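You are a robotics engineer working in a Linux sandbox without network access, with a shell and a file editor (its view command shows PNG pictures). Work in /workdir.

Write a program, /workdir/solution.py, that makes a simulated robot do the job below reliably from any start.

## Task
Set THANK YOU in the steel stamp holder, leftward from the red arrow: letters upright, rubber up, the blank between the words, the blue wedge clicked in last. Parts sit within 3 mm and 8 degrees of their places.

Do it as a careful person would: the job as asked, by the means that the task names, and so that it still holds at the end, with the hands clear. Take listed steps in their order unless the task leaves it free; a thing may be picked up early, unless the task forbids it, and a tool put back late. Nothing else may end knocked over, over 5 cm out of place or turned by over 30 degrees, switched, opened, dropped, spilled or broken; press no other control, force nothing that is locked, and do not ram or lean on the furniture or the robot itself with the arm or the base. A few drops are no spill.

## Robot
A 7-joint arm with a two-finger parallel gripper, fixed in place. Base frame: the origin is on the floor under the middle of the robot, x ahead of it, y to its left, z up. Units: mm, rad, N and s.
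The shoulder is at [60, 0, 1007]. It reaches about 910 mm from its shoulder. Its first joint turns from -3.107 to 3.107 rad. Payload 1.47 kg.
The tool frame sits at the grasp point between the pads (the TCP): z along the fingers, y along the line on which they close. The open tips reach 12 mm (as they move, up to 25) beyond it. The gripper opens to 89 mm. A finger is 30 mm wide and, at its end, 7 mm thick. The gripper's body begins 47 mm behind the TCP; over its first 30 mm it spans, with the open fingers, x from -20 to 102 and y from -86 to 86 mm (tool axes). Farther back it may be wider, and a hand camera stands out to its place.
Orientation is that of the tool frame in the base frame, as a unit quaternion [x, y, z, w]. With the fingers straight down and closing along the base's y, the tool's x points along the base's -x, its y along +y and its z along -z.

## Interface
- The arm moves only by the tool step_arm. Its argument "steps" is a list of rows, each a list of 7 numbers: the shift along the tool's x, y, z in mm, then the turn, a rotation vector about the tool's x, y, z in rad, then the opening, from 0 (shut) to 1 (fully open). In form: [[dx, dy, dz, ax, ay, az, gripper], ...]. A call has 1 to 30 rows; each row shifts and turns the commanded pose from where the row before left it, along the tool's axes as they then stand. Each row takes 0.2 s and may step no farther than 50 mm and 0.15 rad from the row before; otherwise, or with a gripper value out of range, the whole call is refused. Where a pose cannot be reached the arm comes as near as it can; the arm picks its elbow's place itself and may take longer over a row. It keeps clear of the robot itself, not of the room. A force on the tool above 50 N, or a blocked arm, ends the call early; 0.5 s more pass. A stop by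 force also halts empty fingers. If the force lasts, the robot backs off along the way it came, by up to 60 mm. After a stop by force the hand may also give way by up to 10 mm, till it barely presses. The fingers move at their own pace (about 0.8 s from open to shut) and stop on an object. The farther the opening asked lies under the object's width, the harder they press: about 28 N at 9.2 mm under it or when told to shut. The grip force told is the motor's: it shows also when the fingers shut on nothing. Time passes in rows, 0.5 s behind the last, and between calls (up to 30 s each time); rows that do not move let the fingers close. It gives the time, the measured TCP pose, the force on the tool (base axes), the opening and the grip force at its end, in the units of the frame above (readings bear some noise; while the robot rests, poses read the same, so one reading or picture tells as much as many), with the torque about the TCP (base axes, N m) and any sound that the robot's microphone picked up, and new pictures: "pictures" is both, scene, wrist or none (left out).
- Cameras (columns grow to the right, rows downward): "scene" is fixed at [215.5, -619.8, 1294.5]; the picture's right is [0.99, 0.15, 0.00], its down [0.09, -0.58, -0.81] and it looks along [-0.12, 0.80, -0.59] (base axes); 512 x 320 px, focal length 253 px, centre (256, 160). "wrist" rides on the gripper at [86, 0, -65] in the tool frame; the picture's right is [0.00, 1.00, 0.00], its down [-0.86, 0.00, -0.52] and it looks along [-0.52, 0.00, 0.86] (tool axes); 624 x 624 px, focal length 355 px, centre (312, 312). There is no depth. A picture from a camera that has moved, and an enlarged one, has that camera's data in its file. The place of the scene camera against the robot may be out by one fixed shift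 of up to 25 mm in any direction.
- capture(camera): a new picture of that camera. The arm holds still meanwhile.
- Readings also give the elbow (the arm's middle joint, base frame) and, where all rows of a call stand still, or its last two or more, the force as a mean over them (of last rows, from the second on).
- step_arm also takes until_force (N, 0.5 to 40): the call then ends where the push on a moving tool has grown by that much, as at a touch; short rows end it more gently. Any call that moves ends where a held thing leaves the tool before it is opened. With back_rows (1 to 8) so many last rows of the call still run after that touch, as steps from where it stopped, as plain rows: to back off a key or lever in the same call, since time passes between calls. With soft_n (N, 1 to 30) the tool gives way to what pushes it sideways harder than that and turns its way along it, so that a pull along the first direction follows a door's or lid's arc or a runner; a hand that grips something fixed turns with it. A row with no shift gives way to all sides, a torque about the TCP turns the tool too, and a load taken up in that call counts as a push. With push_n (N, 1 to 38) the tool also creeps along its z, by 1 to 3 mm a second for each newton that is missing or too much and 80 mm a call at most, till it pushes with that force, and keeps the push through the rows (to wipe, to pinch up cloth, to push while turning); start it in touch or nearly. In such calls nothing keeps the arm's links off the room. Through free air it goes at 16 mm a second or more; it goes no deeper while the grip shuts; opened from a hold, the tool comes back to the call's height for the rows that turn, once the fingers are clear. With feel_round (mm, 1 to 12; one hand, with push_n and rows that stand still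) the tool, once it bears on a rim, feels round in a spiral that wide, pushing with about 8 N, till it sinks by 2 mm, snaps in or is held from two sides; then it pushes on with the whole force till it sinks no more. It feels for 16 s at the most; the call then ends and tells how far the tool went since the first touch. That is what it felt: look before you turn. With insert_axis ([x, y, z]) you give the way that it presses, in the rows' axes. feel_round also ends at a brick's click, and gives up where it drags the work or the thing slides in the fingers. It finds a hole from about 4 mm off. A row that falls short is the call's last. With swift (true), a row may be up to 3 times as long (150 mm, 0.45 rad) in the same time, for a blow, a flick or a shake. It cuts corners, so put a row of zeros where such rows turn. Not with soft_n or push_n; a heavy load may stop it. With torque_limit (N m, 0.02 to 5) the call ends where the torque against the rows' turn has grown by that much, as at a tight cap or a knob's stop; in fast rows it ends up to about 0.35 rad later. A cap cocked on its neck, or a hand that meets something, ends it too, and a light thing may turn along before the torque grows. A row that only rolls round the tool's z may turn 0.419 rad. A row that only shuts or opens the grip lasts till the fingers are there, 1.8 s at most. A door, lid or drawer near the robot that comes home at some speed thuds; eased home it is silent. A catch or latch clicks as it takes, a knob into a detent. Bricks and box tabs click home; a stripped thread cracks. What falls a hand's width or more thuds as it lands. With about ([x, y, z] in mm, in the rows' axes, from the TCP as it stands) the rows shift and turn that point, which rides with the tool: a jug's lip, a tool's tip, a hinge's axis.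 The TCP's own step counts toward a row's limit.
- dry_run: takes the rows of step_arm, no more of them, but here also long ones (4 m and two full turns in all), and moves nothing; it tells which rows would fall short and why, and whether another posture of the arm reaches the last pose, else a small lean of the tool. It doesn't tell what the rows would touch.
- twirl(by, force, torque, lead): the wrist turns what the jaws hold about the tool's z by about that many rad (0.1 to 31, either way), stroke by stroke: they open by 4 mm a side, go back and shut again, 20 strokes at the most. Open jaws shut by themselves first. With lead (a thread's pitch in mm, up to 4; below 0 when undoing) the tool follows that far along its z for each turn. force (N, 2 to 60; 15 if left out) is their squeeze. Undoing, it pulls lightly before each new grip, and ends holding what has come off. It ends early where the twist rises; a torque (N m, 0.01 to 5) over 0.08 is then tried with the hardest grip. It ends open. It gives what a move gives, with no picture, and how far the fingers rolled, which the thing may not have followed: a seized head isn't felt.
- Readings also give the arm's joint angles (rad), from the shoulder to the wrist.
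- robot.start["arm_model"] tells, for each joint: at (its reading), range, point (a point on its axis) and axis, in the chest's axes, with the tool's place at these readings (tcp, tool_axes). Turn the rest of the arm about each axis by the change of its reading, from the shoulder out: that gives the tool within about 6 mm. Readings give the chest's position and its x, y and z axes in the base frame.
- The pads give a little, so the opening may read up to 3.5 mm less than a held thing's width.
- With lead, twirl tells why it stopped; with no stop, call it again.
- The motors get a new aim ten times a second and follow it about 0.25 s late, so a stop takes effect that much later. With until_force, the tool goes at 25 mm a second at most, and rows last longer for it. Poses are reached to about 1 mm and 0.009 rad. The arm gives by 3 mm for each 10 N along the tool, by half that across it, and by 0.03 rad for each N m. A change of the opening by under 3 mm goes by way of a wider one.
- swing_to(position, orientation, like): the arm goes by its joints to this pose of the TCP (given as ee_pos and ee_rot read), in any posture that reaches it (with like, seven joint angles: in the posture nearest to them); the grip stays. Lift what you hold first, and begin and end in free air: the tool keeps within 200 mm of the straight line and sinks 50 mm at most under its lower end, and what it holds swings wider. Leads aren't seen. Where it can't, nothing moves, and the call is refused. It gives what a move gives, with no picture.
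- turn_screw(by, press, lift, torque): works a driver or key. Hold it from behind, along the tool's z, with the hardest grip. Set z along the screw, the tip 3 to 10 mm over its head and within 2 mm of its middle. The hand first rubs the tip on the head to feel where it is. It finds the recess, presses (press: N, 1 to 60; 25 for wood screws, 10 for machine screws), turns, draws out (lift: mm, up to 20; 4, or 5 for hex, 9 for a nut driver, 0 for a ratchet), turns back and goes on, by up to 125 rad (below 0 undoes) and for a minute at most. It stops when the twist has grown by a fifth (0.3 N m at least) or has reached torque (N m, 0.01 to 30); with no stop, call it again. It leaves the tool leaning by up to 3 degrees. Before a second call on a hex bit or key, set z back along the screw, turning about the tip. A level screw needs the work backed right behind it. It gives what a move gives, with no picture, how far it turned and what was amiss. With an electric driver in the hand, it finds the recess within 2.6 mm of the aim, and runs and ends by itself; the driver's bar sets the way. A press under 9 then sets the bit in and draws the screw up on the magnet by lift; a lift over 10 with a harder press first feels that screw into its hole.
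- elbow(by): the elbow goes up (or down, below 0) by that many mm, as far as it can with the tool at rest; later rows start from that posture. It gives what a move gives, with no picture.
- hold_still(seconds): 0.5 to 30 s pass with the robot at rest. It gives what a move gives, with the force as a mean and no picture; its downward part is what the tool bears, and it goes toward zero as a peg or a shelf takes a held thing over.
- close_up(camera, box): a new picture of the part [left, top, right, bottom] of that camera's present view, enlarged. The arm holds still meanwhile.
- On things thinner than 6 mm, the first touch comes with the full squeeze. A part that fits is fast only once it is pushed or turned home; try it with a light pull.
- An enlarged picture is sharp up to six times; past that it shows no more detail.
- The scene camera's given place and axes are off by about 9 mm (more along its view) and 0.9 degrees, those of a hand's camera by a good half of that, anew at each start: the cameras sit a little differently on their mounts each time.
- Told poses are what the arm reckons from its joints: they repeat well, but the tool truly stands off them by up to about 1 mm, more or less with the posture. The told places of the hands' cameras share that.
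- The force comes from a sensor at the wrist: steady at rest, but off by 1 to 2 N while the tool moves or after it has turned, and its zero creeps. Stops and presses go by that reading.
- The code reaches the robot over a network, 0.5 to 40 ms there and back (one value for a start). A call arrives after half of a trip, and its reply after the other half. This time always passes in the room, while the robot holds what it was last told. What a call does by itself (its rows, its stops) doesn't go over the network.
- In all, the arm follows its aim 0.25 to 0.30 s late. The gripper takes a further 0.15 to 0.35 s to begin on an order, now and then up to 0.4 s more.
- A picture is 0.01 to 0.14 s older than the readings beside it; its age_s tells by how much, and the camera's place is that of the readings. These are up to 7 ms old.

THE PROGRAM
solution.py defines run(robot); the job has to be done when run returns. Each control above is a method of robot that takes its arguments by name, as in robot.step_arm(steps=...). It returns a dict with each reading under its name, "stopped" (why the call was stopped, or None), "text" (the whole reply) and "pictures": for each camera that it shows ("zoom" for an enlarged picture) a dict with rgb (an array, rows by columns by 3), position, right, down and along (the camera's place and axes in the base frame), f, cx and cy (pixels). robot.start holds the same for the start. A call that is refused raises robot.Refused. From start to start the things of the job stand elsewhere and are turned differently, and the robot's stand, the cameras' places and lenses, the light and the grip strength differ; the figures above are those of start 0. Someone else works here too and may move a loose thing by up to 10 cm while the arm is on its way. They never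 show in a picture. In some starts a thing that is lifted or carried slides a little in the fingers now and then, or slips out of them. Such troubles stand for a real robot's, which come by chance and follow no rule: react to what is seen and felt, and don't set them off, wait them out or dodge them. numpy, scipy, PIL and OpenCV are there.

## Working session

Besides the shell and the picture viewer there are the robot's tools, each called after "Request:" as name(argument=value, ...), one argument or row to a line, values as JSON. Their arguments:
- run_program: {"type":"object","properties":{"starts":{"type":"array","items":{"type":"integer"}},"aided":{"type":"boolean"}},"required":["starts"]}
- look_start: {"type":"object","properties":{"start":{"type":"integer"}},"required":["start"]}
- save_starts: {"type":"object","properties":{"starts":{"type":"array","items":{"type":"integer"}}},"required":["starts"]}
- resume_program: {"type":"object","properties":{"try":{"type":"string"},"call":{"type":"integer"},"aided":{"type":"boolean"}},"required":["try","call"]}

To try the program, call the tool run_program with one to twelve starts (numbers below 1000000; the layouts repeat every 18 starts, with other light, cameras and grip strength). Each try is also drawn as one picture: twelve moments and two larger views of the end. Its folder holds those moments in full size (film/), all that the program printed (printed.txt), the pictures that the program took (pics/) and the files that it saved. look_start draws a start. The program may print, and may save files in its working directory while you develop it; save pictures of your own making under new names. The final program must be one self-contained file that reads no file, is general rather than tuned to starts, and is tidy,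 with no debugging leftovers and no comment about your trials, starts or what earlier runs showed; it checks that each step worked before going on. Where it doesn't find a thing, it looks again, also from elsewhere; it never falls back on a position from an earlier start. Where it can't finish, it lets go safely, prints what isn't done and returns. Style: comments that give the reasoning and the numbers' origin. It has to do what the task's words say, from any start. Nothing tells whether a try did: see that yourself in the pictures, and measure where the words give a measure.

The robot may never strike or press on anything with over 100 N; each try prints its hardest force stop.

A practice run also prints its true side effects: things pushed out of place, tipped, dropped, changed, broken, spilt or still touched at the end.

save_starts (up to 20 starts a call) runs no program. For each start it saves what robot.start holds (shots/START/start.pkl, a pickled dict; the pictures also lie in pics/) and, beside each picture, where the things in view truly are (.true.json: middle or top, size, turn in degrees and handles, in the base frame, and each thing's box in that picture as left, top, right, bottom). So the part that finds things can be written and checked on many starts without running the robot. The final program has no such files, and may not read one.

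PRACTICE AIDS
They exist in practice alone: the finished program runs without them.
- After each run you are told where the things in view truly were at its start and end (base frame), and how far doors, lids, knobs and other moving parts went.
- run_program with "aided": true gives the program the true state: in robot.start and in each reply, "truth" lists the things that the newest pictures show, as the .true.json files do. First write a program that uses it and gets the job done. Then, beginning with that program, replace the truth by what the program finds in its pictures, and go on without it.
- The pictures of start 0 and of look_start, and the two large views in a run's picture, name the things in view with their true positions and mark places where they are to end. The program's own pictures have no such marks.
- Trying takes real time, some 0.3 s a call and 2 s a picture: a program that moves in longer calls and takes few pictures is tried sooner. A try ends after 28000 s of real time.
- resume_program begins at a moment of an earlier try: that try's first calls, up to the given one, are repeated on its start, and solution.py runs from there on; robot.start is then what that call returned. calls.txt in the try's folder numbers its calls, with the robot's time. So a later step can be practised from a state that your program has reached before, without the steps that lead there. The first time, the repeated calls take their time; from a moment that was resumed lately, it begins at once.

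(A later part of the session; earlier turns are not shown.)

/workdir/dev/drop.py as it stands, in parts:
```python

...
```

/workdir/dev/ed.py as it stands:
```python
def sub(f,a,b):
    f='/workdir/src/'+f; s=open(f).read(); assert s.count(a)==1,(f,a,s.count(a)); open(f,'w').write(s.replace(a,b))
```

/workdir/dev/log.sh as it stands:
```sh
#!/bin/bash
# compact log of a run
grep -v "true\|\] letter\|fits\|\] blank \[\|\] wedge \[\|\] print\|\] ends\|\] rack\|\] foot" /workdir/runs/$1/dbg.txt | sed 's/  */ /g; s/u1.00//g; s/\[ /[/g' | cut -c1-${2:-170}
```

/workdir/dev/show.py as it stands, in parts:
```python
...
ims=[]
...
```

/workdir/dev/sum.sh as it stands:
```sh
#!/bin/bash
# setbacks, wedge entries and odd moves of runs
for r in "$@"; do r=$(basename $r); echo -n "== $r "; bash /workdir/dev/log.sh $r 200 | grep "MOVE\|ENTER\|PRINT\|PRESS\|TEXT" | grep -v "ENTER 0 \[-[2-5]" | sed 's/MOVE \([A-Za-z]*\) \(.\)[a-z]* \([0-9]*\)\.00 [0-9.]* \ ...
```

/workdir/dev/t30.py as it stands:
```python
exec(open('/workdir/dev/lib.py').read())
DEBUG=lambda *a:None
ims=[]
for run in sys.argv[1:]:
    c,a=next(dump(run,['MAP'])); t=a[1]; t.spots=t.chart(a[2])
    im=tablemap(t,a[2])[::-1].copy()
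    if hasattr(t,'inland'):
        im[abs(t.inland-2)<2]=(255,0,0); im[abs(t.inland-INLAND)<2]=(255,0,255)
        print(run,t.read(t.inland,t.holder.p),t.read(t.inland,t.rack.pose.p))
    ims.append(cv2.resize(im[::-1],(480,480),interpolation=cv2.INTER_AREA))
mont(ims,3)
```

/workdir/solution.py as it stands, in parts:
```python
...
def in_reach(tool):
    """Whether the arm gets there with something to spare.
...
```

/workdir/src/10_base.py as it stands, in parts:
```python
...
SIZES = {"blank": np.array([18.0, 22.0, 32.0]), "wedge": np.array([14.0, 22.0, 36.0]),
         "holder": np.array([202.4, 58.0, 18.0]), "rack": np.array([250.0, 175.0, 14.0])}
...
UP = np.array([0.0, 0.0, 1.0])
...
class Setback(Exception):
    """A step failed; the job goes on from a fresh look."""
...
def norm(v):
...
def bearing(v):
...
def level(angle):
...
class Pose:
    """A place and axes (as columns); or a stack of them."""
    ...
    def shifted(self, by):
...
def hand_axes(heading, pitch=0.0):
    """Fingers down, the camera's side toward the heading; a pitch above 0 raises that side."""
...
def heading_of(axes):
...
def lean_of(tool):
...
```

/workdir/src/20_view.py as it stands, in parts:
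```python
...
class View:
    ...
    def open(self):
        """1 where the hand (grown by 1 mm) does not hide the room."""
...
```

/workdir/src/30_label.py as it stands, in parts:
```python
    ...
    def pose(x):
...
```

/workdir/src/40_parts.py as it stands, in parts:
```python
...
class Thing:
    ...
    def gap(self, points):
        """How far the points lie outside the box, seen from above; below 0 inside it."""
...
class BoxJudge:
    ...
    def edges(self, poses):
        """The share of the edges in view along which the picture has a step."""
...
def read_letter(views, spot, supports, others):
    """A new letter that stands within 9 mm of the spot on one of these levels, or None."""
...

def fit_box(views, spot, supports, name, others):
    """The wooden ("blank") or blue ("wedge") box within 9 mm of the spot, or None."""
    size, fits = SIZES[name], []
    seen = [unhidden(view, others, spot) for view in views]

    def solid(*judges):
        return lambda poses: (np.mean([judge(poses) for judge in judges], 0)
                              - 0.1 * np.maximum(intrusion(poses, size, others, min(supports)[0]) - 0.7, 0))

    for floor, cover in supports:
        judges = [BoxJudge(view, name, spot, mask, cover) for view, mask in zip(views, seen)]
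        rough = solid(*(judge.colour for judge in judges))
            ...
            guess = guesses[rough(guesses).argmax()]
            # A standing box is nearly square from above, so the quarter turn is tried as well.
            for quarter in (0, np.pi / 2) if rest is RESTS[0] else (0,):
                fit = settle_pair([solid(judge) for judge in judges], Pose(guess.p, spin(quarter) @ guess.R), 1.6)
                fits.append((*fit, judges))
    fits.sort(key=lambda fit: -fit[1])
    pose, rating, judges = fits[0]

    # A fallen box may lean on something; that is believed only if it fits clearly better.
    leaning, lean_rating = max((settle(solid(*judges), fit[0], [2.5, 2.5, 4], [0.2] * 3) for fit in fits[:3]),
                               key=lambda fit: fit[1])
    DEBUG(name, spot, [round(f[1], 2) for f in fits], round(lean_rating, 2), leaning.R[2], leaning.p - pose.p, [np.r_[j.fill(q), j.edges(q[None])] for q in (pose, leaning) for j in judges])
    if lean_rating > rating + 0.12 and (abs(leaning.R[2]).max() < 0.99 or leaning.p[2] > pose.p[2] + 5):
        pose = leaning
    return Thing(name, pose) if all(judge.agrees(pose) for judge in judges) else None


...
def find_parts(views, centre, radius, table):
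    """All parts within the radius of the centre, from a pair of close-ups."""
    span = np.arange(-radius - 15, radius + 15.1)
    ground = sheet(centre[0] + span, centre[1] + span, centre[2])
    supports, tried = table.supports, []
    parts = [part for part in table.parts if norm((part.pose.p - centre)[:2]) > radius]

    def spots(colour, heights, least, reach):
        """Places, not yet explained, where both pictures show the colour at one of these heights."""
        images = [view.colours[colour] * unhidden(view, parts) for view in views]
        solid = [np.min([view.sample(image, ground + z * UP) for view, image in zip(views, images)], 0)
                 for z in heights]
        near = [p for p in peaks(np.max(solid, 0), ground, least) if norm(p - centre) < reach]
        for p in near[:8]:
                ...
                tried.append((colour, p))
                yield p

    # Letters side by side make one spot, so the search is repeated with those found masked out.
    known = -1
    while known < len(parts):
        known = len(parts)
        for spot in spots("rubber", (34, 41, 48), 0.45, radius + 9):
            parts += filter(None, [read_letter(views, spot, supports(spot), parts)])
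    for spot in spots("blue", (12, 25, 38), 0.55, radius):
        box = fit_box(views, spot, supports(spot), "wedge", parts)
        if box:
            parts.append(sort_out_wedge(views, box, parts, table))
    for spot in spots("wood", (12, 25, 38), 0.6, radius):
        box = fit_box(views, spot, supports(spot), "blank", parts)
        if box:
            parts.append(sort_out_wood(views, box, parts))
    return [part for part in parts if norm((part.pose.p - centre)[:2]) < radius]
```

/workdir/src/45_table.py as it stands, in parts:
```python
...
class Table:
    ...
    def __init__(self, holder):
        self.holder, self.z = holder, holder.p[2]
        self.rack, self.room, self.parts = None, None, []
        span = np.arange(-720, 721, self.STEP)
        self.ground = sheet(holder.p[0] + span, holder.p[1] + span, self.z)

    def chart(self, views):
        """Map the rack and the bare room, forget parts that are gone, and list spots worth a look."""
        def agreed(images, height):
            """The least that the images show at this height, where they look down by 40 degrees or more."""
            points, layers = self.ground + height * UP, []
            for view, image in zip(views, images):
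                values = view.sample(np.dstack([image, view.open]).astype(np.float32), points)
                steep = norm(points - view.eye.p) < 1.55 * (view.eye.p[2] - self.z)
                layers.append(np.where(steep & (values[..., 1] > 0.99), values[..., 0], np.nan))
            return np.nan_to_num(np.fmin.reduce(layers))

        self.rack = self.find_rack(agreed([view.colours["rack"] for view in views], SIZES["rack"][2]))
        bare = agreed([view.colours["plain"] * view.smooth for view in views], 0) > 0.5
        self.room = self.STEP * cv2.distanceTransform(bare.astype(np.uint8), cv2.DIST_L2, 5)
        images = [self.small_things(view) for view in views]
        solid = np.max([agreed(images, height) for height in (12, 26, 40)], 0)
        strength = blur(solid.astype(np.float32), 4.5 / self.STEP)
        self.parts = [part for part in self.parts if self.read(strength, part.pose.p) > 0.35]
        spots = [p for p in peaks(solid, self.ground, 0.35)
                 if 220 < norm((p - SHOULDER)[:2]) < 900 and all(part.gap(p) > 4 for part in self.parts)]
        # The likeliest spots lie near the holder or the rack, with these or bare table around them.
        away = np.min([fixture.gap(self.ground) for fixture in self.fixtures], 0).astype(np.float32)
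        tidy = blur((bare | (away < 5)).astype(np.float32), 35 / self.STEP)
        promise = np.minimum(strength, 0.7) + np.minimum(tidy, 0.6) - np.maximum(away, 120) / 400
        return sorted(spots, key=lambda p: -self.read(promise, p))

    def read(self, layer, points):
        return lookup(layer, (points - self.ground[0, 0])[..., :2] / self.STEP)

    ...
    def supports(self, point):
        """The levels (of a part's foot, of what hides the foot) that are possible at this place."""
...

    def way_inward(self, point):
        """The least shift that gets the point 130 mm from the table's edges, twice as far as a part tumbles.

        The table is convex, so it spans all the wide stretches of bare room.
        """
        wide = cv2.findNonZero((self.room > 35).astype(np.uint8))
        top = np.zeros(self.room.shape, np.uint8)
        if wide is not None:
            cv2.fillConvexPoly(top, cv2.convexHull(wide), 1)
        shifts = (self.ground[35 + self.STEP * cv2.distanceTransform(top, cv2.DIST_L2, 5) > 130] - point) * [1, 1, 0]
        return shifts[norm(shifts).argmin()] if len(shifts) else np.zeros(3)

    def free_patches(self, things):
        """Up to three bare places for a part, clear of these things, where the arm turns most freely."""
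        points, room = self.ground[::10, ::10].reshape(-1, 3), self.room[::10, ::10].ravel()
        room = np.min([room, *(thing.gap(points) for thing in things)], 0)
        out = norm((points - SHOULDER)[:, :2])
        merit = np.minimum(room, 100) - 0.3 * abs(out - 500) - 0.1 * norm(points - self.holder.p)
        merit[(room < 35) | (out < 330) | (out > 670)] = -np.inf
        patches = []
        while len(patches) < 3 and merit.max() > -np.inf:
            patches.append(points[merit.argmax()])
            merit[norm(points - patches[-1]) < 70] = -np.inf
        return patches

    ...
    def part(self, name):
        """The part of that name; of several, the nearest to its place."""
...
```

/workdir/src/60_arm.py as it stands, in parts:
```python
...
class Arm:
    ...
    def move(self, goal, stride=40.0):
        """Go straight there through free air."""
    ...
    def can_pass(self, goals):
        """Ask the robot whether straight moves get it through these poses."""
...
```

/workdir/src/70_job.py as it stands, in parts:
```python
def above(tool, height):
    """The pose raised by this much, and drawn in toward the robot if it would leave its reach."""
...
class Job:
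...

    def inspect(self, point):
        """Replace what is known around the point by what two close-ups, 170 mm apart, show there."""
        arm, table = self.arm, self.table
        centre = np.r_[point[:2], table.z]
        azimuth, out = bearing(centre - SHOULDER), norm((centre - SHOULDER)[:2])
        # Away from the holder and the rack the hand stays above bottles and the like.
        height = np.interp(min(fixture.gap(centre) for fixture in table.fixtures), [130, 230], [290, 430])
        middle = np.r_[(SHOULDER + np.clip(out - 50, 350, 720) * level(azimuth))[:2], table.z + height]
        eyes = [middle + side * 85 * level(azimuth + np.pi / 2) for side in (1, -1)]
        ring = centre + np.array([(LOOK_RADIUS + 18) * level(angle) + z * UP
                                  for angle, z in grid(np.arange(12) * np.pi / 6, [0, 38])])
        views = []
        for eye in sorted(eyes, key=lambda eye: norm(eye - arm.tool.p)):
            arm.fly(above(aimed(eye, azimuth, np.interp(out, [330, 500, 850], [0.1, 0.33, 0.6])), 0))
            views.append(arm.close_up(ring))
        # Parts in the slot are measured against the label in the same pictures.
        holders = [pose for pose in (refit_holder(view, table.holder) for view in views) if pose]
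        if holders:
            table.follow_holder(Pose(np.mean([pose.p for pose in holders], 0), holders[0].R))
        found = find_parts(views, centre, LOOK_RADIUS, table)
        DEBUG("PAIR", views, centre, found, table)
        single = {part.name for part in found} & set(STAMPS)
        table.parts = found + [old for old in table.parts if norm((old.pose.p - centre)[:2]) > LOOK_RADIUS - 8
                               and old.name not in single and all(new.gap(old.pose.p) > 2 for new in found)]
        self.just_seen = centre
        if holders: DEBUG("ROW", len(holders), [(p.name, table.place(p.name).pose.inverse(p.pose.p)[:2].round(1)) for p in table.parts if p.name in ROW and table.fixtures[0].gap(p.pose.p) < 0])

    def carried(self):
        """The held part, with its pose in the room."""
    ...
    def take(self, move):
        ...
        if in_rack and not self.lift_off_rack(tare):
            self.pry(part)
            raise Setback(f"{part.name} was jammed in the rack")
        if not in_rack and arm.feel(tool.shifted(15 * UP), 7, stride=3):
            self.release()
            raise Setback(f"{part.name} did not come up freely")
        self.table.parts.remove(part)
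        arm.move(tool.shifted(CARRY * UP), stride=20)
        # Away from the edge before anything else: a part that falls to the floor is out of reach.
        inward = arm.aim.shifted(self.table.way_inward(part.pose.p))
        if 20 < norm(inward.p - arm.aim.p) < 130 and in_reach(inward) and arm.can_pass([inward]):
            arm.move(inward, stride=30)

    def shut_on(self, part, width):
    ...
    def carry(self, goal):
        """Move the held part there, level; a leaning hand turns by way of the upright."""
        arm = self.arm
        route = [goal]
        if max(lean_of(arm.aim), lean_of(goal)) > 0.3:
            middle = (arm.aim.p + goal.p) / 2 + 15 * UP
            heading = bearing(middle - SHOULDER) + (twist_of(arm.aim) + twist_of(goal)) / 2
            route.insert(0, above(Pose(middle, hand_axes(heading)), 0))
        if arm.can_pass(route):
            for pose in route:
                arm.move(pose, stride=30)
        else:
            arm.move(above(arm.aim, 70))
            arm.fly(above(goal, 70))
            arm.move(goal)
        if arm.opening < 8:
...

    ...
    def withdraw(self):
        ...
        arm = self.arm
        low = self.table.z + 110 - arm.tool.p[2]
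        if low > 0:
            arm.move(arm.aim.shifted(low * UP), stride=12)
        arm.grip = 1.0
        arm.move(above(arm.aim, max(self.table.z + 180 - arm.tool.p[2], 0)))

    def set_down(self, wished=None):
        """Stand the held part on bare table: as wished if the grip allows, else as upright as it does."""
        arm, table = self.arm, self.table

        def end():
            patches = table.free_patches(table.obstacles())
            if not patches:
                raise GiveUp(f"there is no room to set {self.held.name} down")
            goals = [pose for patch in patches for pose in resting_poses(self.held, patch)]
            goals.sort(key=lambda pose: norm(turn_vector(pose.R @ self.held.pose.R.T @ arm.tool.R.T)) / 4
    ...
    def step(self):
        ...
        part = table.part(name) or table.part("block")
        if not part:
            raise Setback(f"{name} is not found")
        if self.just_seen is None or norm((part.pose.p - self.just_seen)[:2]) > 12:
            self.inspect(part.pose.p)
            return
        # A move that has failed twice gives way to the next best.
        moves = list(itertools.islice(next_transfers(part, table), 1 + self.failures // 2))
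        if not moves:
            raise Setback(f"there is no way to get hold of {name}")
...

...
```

View /workdir/dev/a.png

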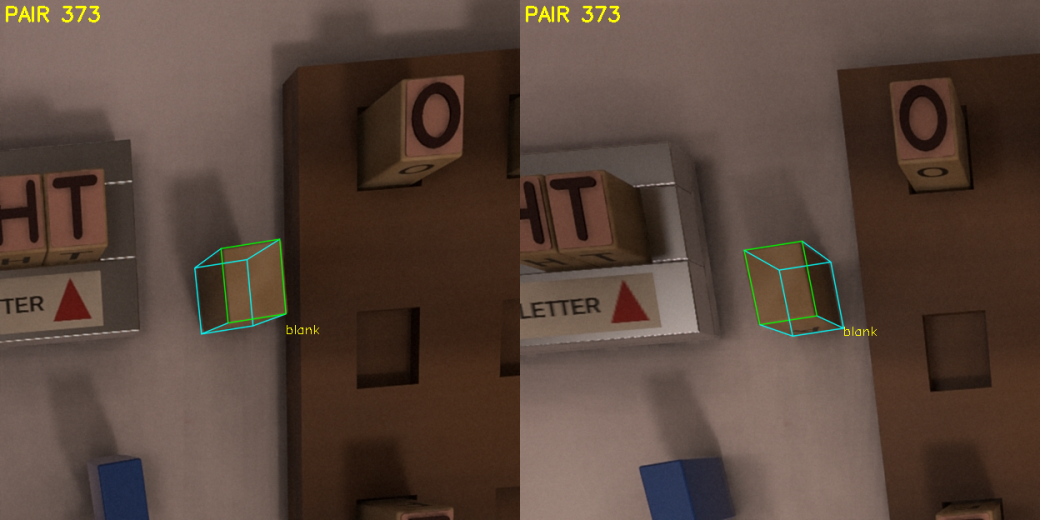

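```bash
cd /workdir && grep "^\[405\]\|^\[591\]" runs/045_start51/dbg.txt | cut -c1-220; python3 dev/show.py 045_start51 PAIR 420 4 405 591; echo; for r in runs/045_*; do grep -h "PAIR" $r/dbg.txt | grep -o "wedge\[[^]]*\]y[-0-9]*u[-0-9.]*" | awk -F'[][ ]+' '{print int($2/10),int($3/10)}' | sort | uniq -c | tr -s ' \n' ' '; echo; done
```

```text
[405] wedge [680.83 559.26 759.02] 1.03 0.96 0.72 0.64 1.36 [ 0.12  0.97 -0.2 ] [-2.97 -3.72 21.73] [0.69 0.37] [0.66 0.46] [0.93 0.77] [0.78 0.69]
[405] foot [ 0.18 -0.96 -0.2 ] 1.39 [-0.18  0.96  0.2 ] 1.40
[405] PAIR   [707.83 563.26 759.02] wedge[682.3 553.5 791.7]y9u0.20 
[591] wedge [682.49 558.59 759.02] 1.01 1.01 0.88 0.69 1.38 [ 0.12  0.97 -0.19] [ 1.65 -6.28 10.15] [0.64 0.48] [0.86 0.58] [0.77 0.69] [0.93 0.77]
[591] foot [ 0.18 -0.96 -0.19] 1.40 [-0.19  0.96  0.19] 1.41
[591] PAIR   [712.49 560.59 759.02] wedge[684.1 553.9 787.2]y10u0.19 

 1 71 10 2 71 51 
 1 43 40 1 46 22 7 47 22 
 1 32 37 2 62 -6 
 1 47 29 
 1 29 47 2 63 9 
 1 39 33 3 68 55 
```

View /workdir/dev/a.png

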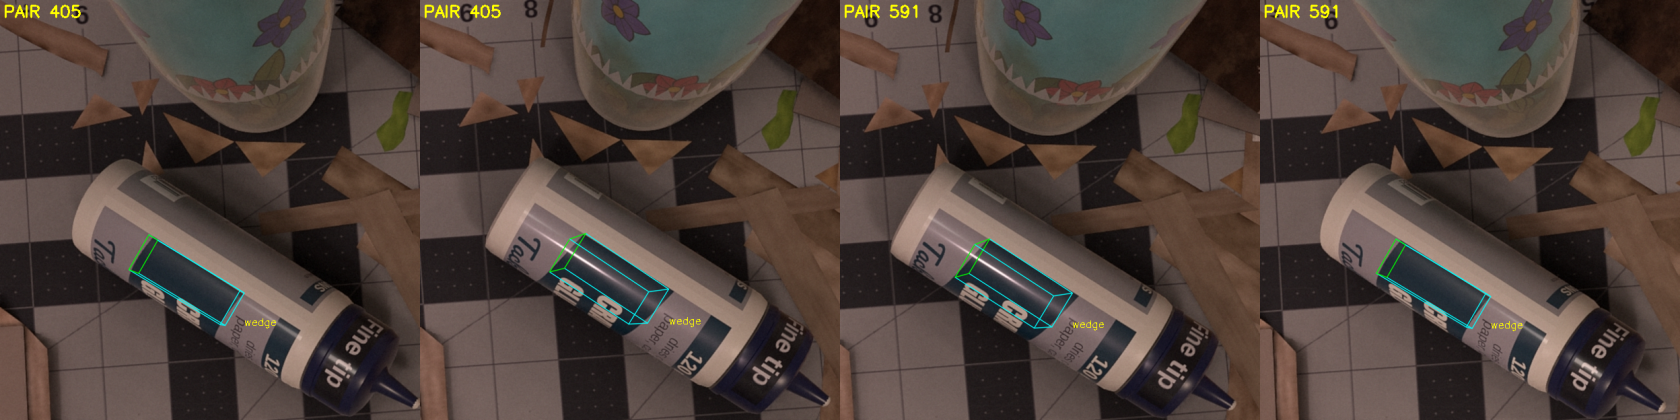

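```bash
cd /workdir && python3 - <<'E'
exec(open('dev/ed.py').read())
s=open('src/45_table.py').read()
a=s.index('    def way_inward'); b=s.index('    def free_patches')
sub('45_table.py',s[a:b],'''    def way_inward(self, point):
        """The least shift that gets the point well away from the table's edges."""
        shifts = (self.ground[self.inland == self.inland.max()] - point) * [1, 1, 0]
        return shifts[norm(shifts).argmin()]

''')
sub('45_table.py','self.rack, self.room, self.parts = None, None, []','self.rack, self.room, self.inland, self.parts = None, None, None, []')
sub('45_table.py','''        self.room = self.STEP * cv2.distanceTransform(bare.astype(np.uint8), cv2.DIST_L2, 5)
''','''        self.measure_room(bare)
''')
sub('45_table.py','''    def read(self, layer, points):''','''    def measure_room(self, bare):
        """Map how far it is to the nearest thing, and to the table's edge up to where no part tumbles that far."""
        self.room = self.STEP * cv2.distanceTransform(bare.astype(np.uint8), cv2.DIST_L2, 5)
        # The table is convex, so it spans all the wide stretches of bare room.
        top = (self.room > 35).astype(np.uint8)
        if top.any():
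            cv2.fillConvexPoly(top, cv2.convexHull(cv2.findNonZero(top)), 1)
        self.inland = np.minimum(35 + self.STEP * cv2.distanceTransform(top, cv2.DIST_L2, 5), 170)

    def read(self, layer, points):''')
sub('45_table.py','''        merit = np.minimum(room, 100) - 0.3 * abs(out - 500) - 0.1 * norm(points - self.holder.p)
''','''        merit = (np.minimum(room, 100) + 0.4 * self.inland[::10, ::10].ravel()
                 - 0.3 * abs(out - 500) - 0.1 * norm(points - self.holder.p))
''')
sub('45_table.py','"""Up to three bare places for a part, clear of these things, where the arm turns most freely."""','"""Up to three bare places for a part, clear of these things and the edge, where the arm turns freely."""')
sub('70_job.py','20 < norm(inward.p - arm.aim.p) < 130','20 < norm(inward.p - arm.aim.p) < 170')
# leaning needs a prop
sub('40_parts.py','''def fit_box(views, spot, supports, name, others):''','''def fit_box(views, spot, name, others, table):''')
sub('40_parts.py','''    size, fits = SIZES[name], []
''','''    size, supports, fits = SIZES[name], table.supports(spot), []
''')
sub('40_parts.py','''    # A fallen box may lean on something; that is believed only if it fits clearly better.
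''','''    # A fallen box may lean on something beside it; that is believed only if it fits clearly better.
''')
sub('40_parts.py','''    if lean_rating > rating + 0.12 and (abs(leaning.R[2]).max() < 0.99 or leaning.p[2] > pose.p[2] + 5):
''','''    if (lean_rating > rating + 0.12 and (abs(leaning.R[2]).max() < 0.99 or leaning.p[2] > pose.p[2] + 5)
            and any(thing.gap(leaning.p) < 25 for thing in others + table.fixtures)):
''')
sub('40_parts.py','fit_box(views, spot, supports(spot), "wedge", parts)','fit_box(views, spot, "wedge", parts, table)')
sub('40_parts.py','fit_box(views, spot, supports(spot), "blank", parts)','fit_box(views, spot, "blank", parts, table)')
sub('40_parts.py','read_letter(views, spot, supports(spot), parts)','read_letter(views, spot, table.supports(spot), parts)')
sub('40_parts.py','''    supports, tried = table.supports, []
''','''    tried = []
''')
# rising
sub('70_job.py','''            arm.move(above(arm.aim, 70))
''','''            self.rise(70)
''')
sub('70_job.py','''        if low > 0:
            arm.move(arm.aim.shifted(low * UP), stride=12)
        arm.grip = 1.0
        arm.move(above(arm.aim, max(self.table.z + 180 - arm.tool.p[2], 0)))
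''','''        if low > 0:
            with suppress(Setback):
                arm.move(arm.aim.shifted(low * UP), stride=12)
        arm.grip = 1.0
        self.rise(max(self.table.z + 180 - arm.tool.p[2], 0))

    def rise(self, height):
        """Go up by this much; a leaning hand rights itself on the way if the wrist would come to its end."""
        arm = self.arm
        goal = above(arm.aim, height)
        if lean_of(goal) > 0.3 and not arm.can_pass([goal]):
            goal = above(Pose(goal.p, hand_axes(heading_of(goal.R))), 0)
        arm.move(goal)
''')
# second look at blanks
sub('70_job.py','''    def inspect(self, point):
        """Replace what is known around the point by what two close-ups, 170 mm apart, show there."""''','''    def inspect(self, point, apart=None):
        """Replace what is known around the point by what two close-ups show there.

        They are taken 170 mm apart: along this bearing, or else sideways as seen from the robot.
        """''')
sub('70_job.py','''        eyes = [middle + side * 85 * level(azimuth + np.pi / 2) for side in (1, -1)]
''','''        eyes = [middle + side * 85 * level(azimuth + np.pi / 2 if apart is None else apart) for side in (1, -1)]
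''')
sub('70_job.py','''        if not part:
            raise Setback(f"{name} is not found")
''','''        if not part:
            # A letter on its head passes for the blank until one of its printed sides is seen.
            for blank in [other for other in table.parts if other.name == "blank"]:
                self.inspect(blank.pose.p, apart=bearing(blank.pose.R[:, 1]))
            if table.part("block"):
                return
            raise Setback(f"{name} is not found")
''')
E
sed -i 's/abs(t.inland-2)<2/abs(t.inland-38)<2/; s/abs(t.inland-INLAND)<2/abs(t.inland-167)<2/' dev/t30.py; python3 dev/t30.py 039_start112 045_start49 045_start46
```

```text
039_start112 170.0 157.97084
045_start49 170.0 164.47025
045_start46 170.0 167.88264
```

View /workdir/dev/a.png

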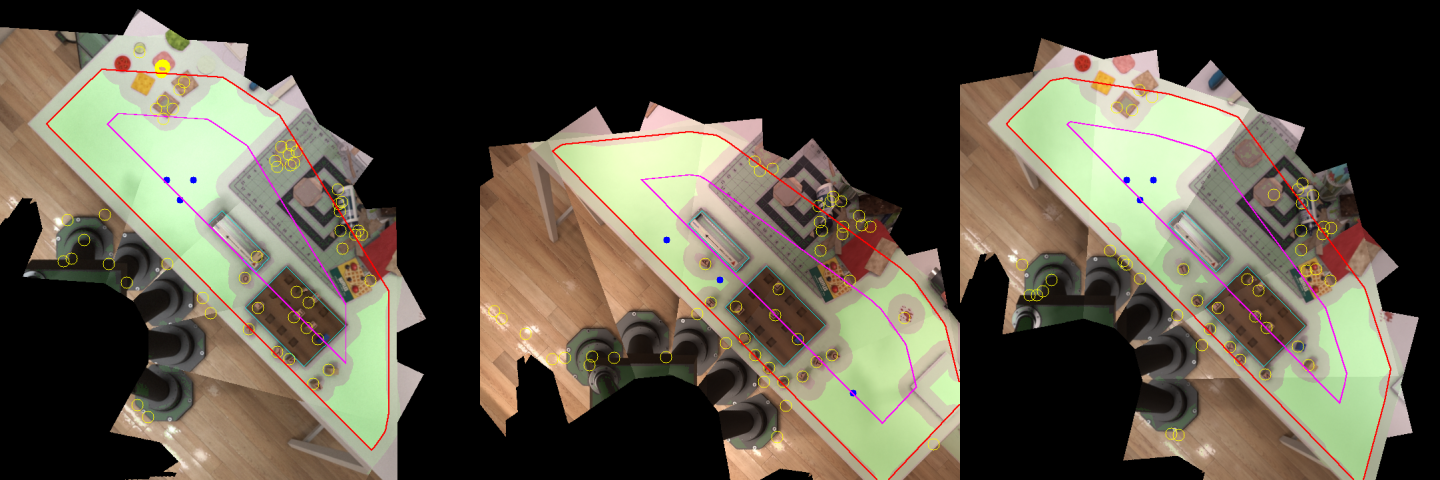

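```bash
cd /workdir && python3 - <<'E'
exec(open('dev/ed.py').read())
sub('70_job.py','''        # Away from the edge before anything else: a part that falls to the floor is out of reach.
        inward = arm.aim.shifted(self.table.way_inward(part.pose.p))
        if 20 < norm(inward.p - arm.aim.p) < 170 and in_reach(inward) and arm.can_pass([inward]):
            arm.move(inward, stride=30)
''','''        self.leave_edge()

    def leave_edge(self):
        """Bring the held part well over the table, as far as the arm reaches: on the floor it would be lost."""
        arm, way = self.arm, self.table.way_inward(self.carried().pose.p)
        for share in (1, 0.7, 0.4):
            goal = arm.aim.shifted(share * way)
            if share * norm(way) > 20 and in_reach(goal) and arm.can_pass([goal]):
                arm.move(goal, stride=30)
                return
''')
E
cat src/*.py dev/debug.py > solution.py; sed -n 316,321p runs/045_start49/calls.txt
```

```text
316 449.9 s swing_to
317 452.3 s step_arm
318 452.3 s close_up
319 455.8 s step_arm
320 457.2 s step_arm
321 458.8 s step_arm
```

Request:
resume_program(
  try="037_start112",
  call=114,
  aided=true,
)

```text
start 112: the program ran to its end; ended at 886 s after 486 calls; force stops 0; side effects: none; picture: runs/046_start112/film.png
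truly, at the start (base frame, mm): letter t block middle [844.0, 11.0, 777.0], turned -36.0 degrees; letter h block middle [737.0, 129.0, 785.0], turned -45.0 degrees; letter a block middle [748.0, -117.0, 777.0], turned -148.0 degrees; letter n block middle [675.0, -44.0, 777.0], turned 127.0 degrees; letter k block middle [554.0, 44.0, 777.0], turned 38.0 degrees; blank stamp block middle [794.0, -75.0, 776.0], turned 91.0 degrees; letter y block middle [637.0, -21.0, 777.0], turned 165.0 degrees; letter o block middle [540.0, 201.0, 777.0], turned 170.0 degrees; letter u block middle [727.0, 51.0, 785.0], turned -45.0 degrees; blue wedge middle [761.0, 17.0, 786.0], turned -45.0 degrees; steel stamp holder middle [523.0, 311.0, 769.0], turned -45.0 degrees
truly, at the end (base frame, mm): letter t block middle [584.0, 258.0, 783.0], turned -45.0 degrees; letter h block middle [571.0, 271.0, 783.0], turned 135.0 degrees; letter a block middle [558.0, 284.0, 783.0], turned -45.0 degrees; letter n block middle [545.0, 296.0, 783.0], turned 135.0 degrees; letter k block middle [533.0, 309.0, 783.0], turned -45.0 degrees; blank stamp block middle [520.0, 322.0, 782.0], turned -45.0 degrees; letter y block middle [507.0, 335.0, 783.0], turned -45.0 degrees; letter o block middle [494.0, 347.0, 783.0], turned 135.0 degrees; letter u block middle [481.0, 360.0, 783.0], turned -45.0 degrees; blue wedge middle [469.0, 373.0, 784.0], turned -45.0 degrees; steel stamp holder middle [523.0, 311.0, 769.0], turned -45.0 degrees; letter f block middle [581.0, 109.0, 785.0], turned -45.0 degrees; letter l block middle [703.0, 163.0, 785.0], turned -45.0 degrees; letter e block middle [693.0, 85.0, 785.0], turned -45.0 degrees; bread tile middle [728.0, 457.0, 762.0], turned -46.0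 degrees; letter stamp rack middle [693.0, 85.0, 767.0], turned -45.0 degrees
truly, parts that move: inner tile bottom flap turns from 180 (shut) to 0 (open) degrees: 12.1 at the start, 12.1 to 12.1 on the way, 12.1 at the end; inner tile left flap turns from 180 (shut) to 0 (open) degrees: 16.1 at the start, 16.1 to 16.1 on the way, 16.1 at the end; outer tile bottom flap turns from 180 (shut) to 0 (open) degrees: 10.1 at the start, 10.1 to 10.1 on the way, 10.1 at the end
Looking again: N is not where it was.
Looking again: a move fell short (stopped in row 2: the held thing left the tool; the commanded pose is now the measured one).
THANK YOU is set and the wedge has clicked in.
```

Request:
resume_program(
  try="045_start49",
  call=319,
  aided=true,
)

```text
start 49: the program ran to its end; ended at 486 s after 43 calls; force stops 0; side effects: none; picture: runs/047_start49/film.png
truly, at the start (base frame, mm): letter t block middle [535.0, 232.0, 777.0], turned 67.0 degrees; letter h block middle [217.0, 410.0, 777.0], turned -133.0 degrees; letter a block middle [201.0, 525.0, 777.0], turned 68.0 degrees; letter n block middle [435.0, 170.0, 777.0], turned -69.0 degrees; letter k block middle [493.0, 186.0, 777.0], turned 151.0 degrees; blank stamp block middle [350.0, 251.0, 776.0], turned 10.0 degrees; letter y block middle [318.0, 301.0, 769.0], turned 27.0 degrees; letter o block middle [391.0, 211.0, 777.0], turned -132.0 degrees; letter u block middle [581.0, 251.0, 777.0], turned -126.0 degrees; blue wedge middle [478.0, 300.0, 786.0], turned -45.0 degrees; letter f block middle [298.0, 392.0, 785.0], turned -45.0 degrees; letter e block middle [410.0, 368.0, 785.0], turned -45.0 degrees; letter l block middle [420.0, 446.0, 785.0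], turned -45.0 degrees; letter stamp rack middle [410.0, 368.0, 767.0], turned -45.0 degrees; steel stamp holder middle [240.0, 594.0, 769.0], turned -45.0 degrees; printed box card middle [575.0, 476.0, 762.0], turned -63.0 degrees
truly, at the end (base frame, mm): letter u block middle [581.0, 251.0, 777.0], turned -126.0 degrees
truly, parts that move: inner tile bottom flap turns from 180 (shut) to 0 (open) degrees: 12.1 at the start, 12.1 to 12.1 on the way, 12.1 at the end; inner tile right flap turns from 180 (shut) to 0 (open) degrees: 28.1 at the start, 28.1 to 28.1 on the way, 28.1 at the end
Not finished: the holder was not found.  Not set: T, H, A, N, K, blank, Y, O, U, wedge.
```

Request:
resume_program(
  try="045_start51",
  call=373,
  aided=true,
)

```text
start 51: the program ran to its end; ended at 544 s after 43 calls; force stops 0; side effects: none; picture: runs/048_start51/film.png
truly, at the start (base frame, mm): letter t block middle [465.0, 143.0, 777.0], turned -162.0 degrees; letter h block middle [693.0, 96.0, 777.0], turned 0.0 degrees; letter a block middle [508.0, 393.0, 777.0], turned 147.0 degrees; letter n block middle [598.0, 61.0, 777.0], turned -68.0 degrees; letter k block middle [711.0, 137.0, 777.0], turned -131.0 degrees; blank stamp block middle [528.0, 76.0, 776.0], turned -64.0 degrees; letter y block middle [358.0, 303.0, 777.0], turned 83.0 degrees; letter o block middle [527.0, 338.0, 785.0], turned -45.0 degrees; letter u block middle [505.0, 115.0, 777.0], turned -9.0 degrees; blue wedge middle [389.0, 332.0, 778.0], turned 140.0 degrees; letter e block middle [551.0, 226.0, 785.0], turned -45.0 degrees; letter stamp rack middle [551.0, 226.0, 767.0], turned -45.0 degrees; letter f block middle [440.0, 250.0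, 785.0], turned -45.0 degrees; letter l block middle [561.0, 304.0, 785.0], turned -45.0 degrees
truly, at the end (base frame, mm): letter t block middle [442.0, 400.0, 783.0], turned -45.0 degrees; letter h block middle [429.0, 413.0, 783.0], turned -45.0 degrees; letter a block middle [429.0, 380.0, 795.0], turned -45.0 degrees; letter n block middle [598.0, 61.0, 777.0], turned -68.0 degrees; letter k block middle [711.0, 137.0, 777.0], turned -131.0 degrees; blank stamp block middle [528.0, 76.0, 776.0], turned -64.0 degrees; letter y block middle [358.0, 303.0, 777.0], turned 83.0 degrees; letter o block middle [527.0, 338.0, 785.0], turned -45.0 degrees; letter u block middle [505.0, 115.0, 777.0], turned -9.0 degrees; blue wedge middle [389.0, 332.0, 778.0], turned 140.0 degrees
truly, parts that move: inner tile bottom flap turns from 180 (shut) to 0 (open) degrees: 12.1 at the start, 12.1 to 12.1 on the way, 12.1 at the end; inner tile left flap turns from 180 (shut) to 0 (open) degrees: 16.1 at the start, 16.1 to 16.1 on the way, 16.1 at the end; outer tile bottom flap turns from 180 (shut) to 0 (open) degrees: 10.1 at the start, 10.1 to 10.1 on the way, 10.1 at the end
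Not finished: the holder was not found.  Not set: T, H, A, N, K, blank, Y, O, U, wedge.
```

Request:
resume_program(
  try="045_start49",
  call=315,
  aided=true,
)

```text
start 49: the program ran to its end; ended at 1314 s after 555 calls; force stops 0; side effects: none; picture: runs/049_start49/film.png
truly, at the start (base frame, mm): letter t block middle [535.0, 232.0, 777.0], turned 67.0 degrees; letter h block middle [217.0, 410.0, 777.0], turned -133.0 degrees; letter a block middle [201.0, 525.0, 777.0], turned 68.0 degrees; letter n block middle [435.0, 170.0, 777.0], turned -69.0 degrees; letter k block middle [493.0, 186.0, 777.0], turned 151.0 degrees; blank stamp block middle [350.0, 251.0, 776.0], turned 10.0 degrees; letter y block middle [318.0, 301.0, 769.0], turned 27.0 degrees; letter o block middle [391.0, 211.0, 777.0], turned -132.0 degrees; letter u block middle [581.0, 251.0, 777.0], turned -126.0 degrees; blue wedge middle [478.0, 300.0, 786.0], turned -45.0 degrees; letter f block middle [298.0, 392.0, 785.0], turned -45.0 degrees; letter e block middle [410.0, 368.0, 785.0], turned -45.0 degrees; letter l block middle [420.0, 446.0, 785.0], turned -45.0 degrees; letter stamp rack middle [410.0, 368.0, 767.0], turned -45.0 degrees; steel stamp holder middle [240.0, 594.0, 769.0], turned -45.0 degrees; printed box card middle [575.0, 476.0, 762.0], turned -63.0 degrees
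truly, at the end (base frame, mm): letter t block middle [300.0, 540.0, 783.0], turned -45.0 degrees; letter h block middle [288.0, 553.0, 783.0], turned 135.0 degrees; letter a block middle [275.0, 566.0, 783.0], turned -45.0 degrees; letter n block middle [262.0, 579.0, 783.0], turned -45.0 degrees; letter k block middle [249.0, 591.0, 783.0], turned -45.0 degrees; blank stamp block middle [237.0, 604.0, 782.0], turned -45.0 degrees; letter y block middle [224.0, 617.0, 783.0], turned -45.0 degrees; letter o block middle [211.0, 629.0, 783.0], turned -45.0 degrees; letter u block middle [198.0, 642.0, 783.0], turned -45.0 degrees; blue wedge middle [186.0, 655.0, 784.0], turned 135.0 degrees; steel stamp holder middle [240.0, 593.0, 769.0], turned -45.0 degrees; letter f block middle [298.0, 392.0, 785.0], turned -45.0 degrees; letter e block middle [410.0, 368.0, 785.0], turned -45.0 degrees; letter stamp rack middle [410.0, 368.0, 767.0], turned -45.0 degrees; bread tile middle [445.0, 740.0, 762.0], turned -46.0 degrees; grey craft mat middle [495.0, 707.0, 761.0], turned -45.0 degrees
truly, parts that move: inner tile bottom flap turns from 180 (shut) to 0 (open) degrees: 12.1 at the start, 12.1 to 12.1 on the way, 12.1 at the end; inner tile right flap turns from 180 (shut) to 0 (open) degrees: 28.1 at the start, 28.1 to 28.1 on the way, 28.1 at the end
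THANK YOU is set and the wedge has clicked in.
```

```bash
cd /workdir && bash dev/sum.sh runs/049*; cat src/*.py dev/debug.py dev/drop.py > solution.py
```

```text
== 049_start49 |T F22p0 |block F34p0 |T |block F22p-0 |block F22p62 |H |block F22p-28 |A |N |K |blank |block F22p0 |block F22p62 |Y |O |U |wedge snap E 0 [0.4 -0.1 0.2] 1 PRESS 10 [-0.1 0.3 -11.5] -0.2 -0.3 0.7 THANK YOU is set and the wedge has clicked i 
```

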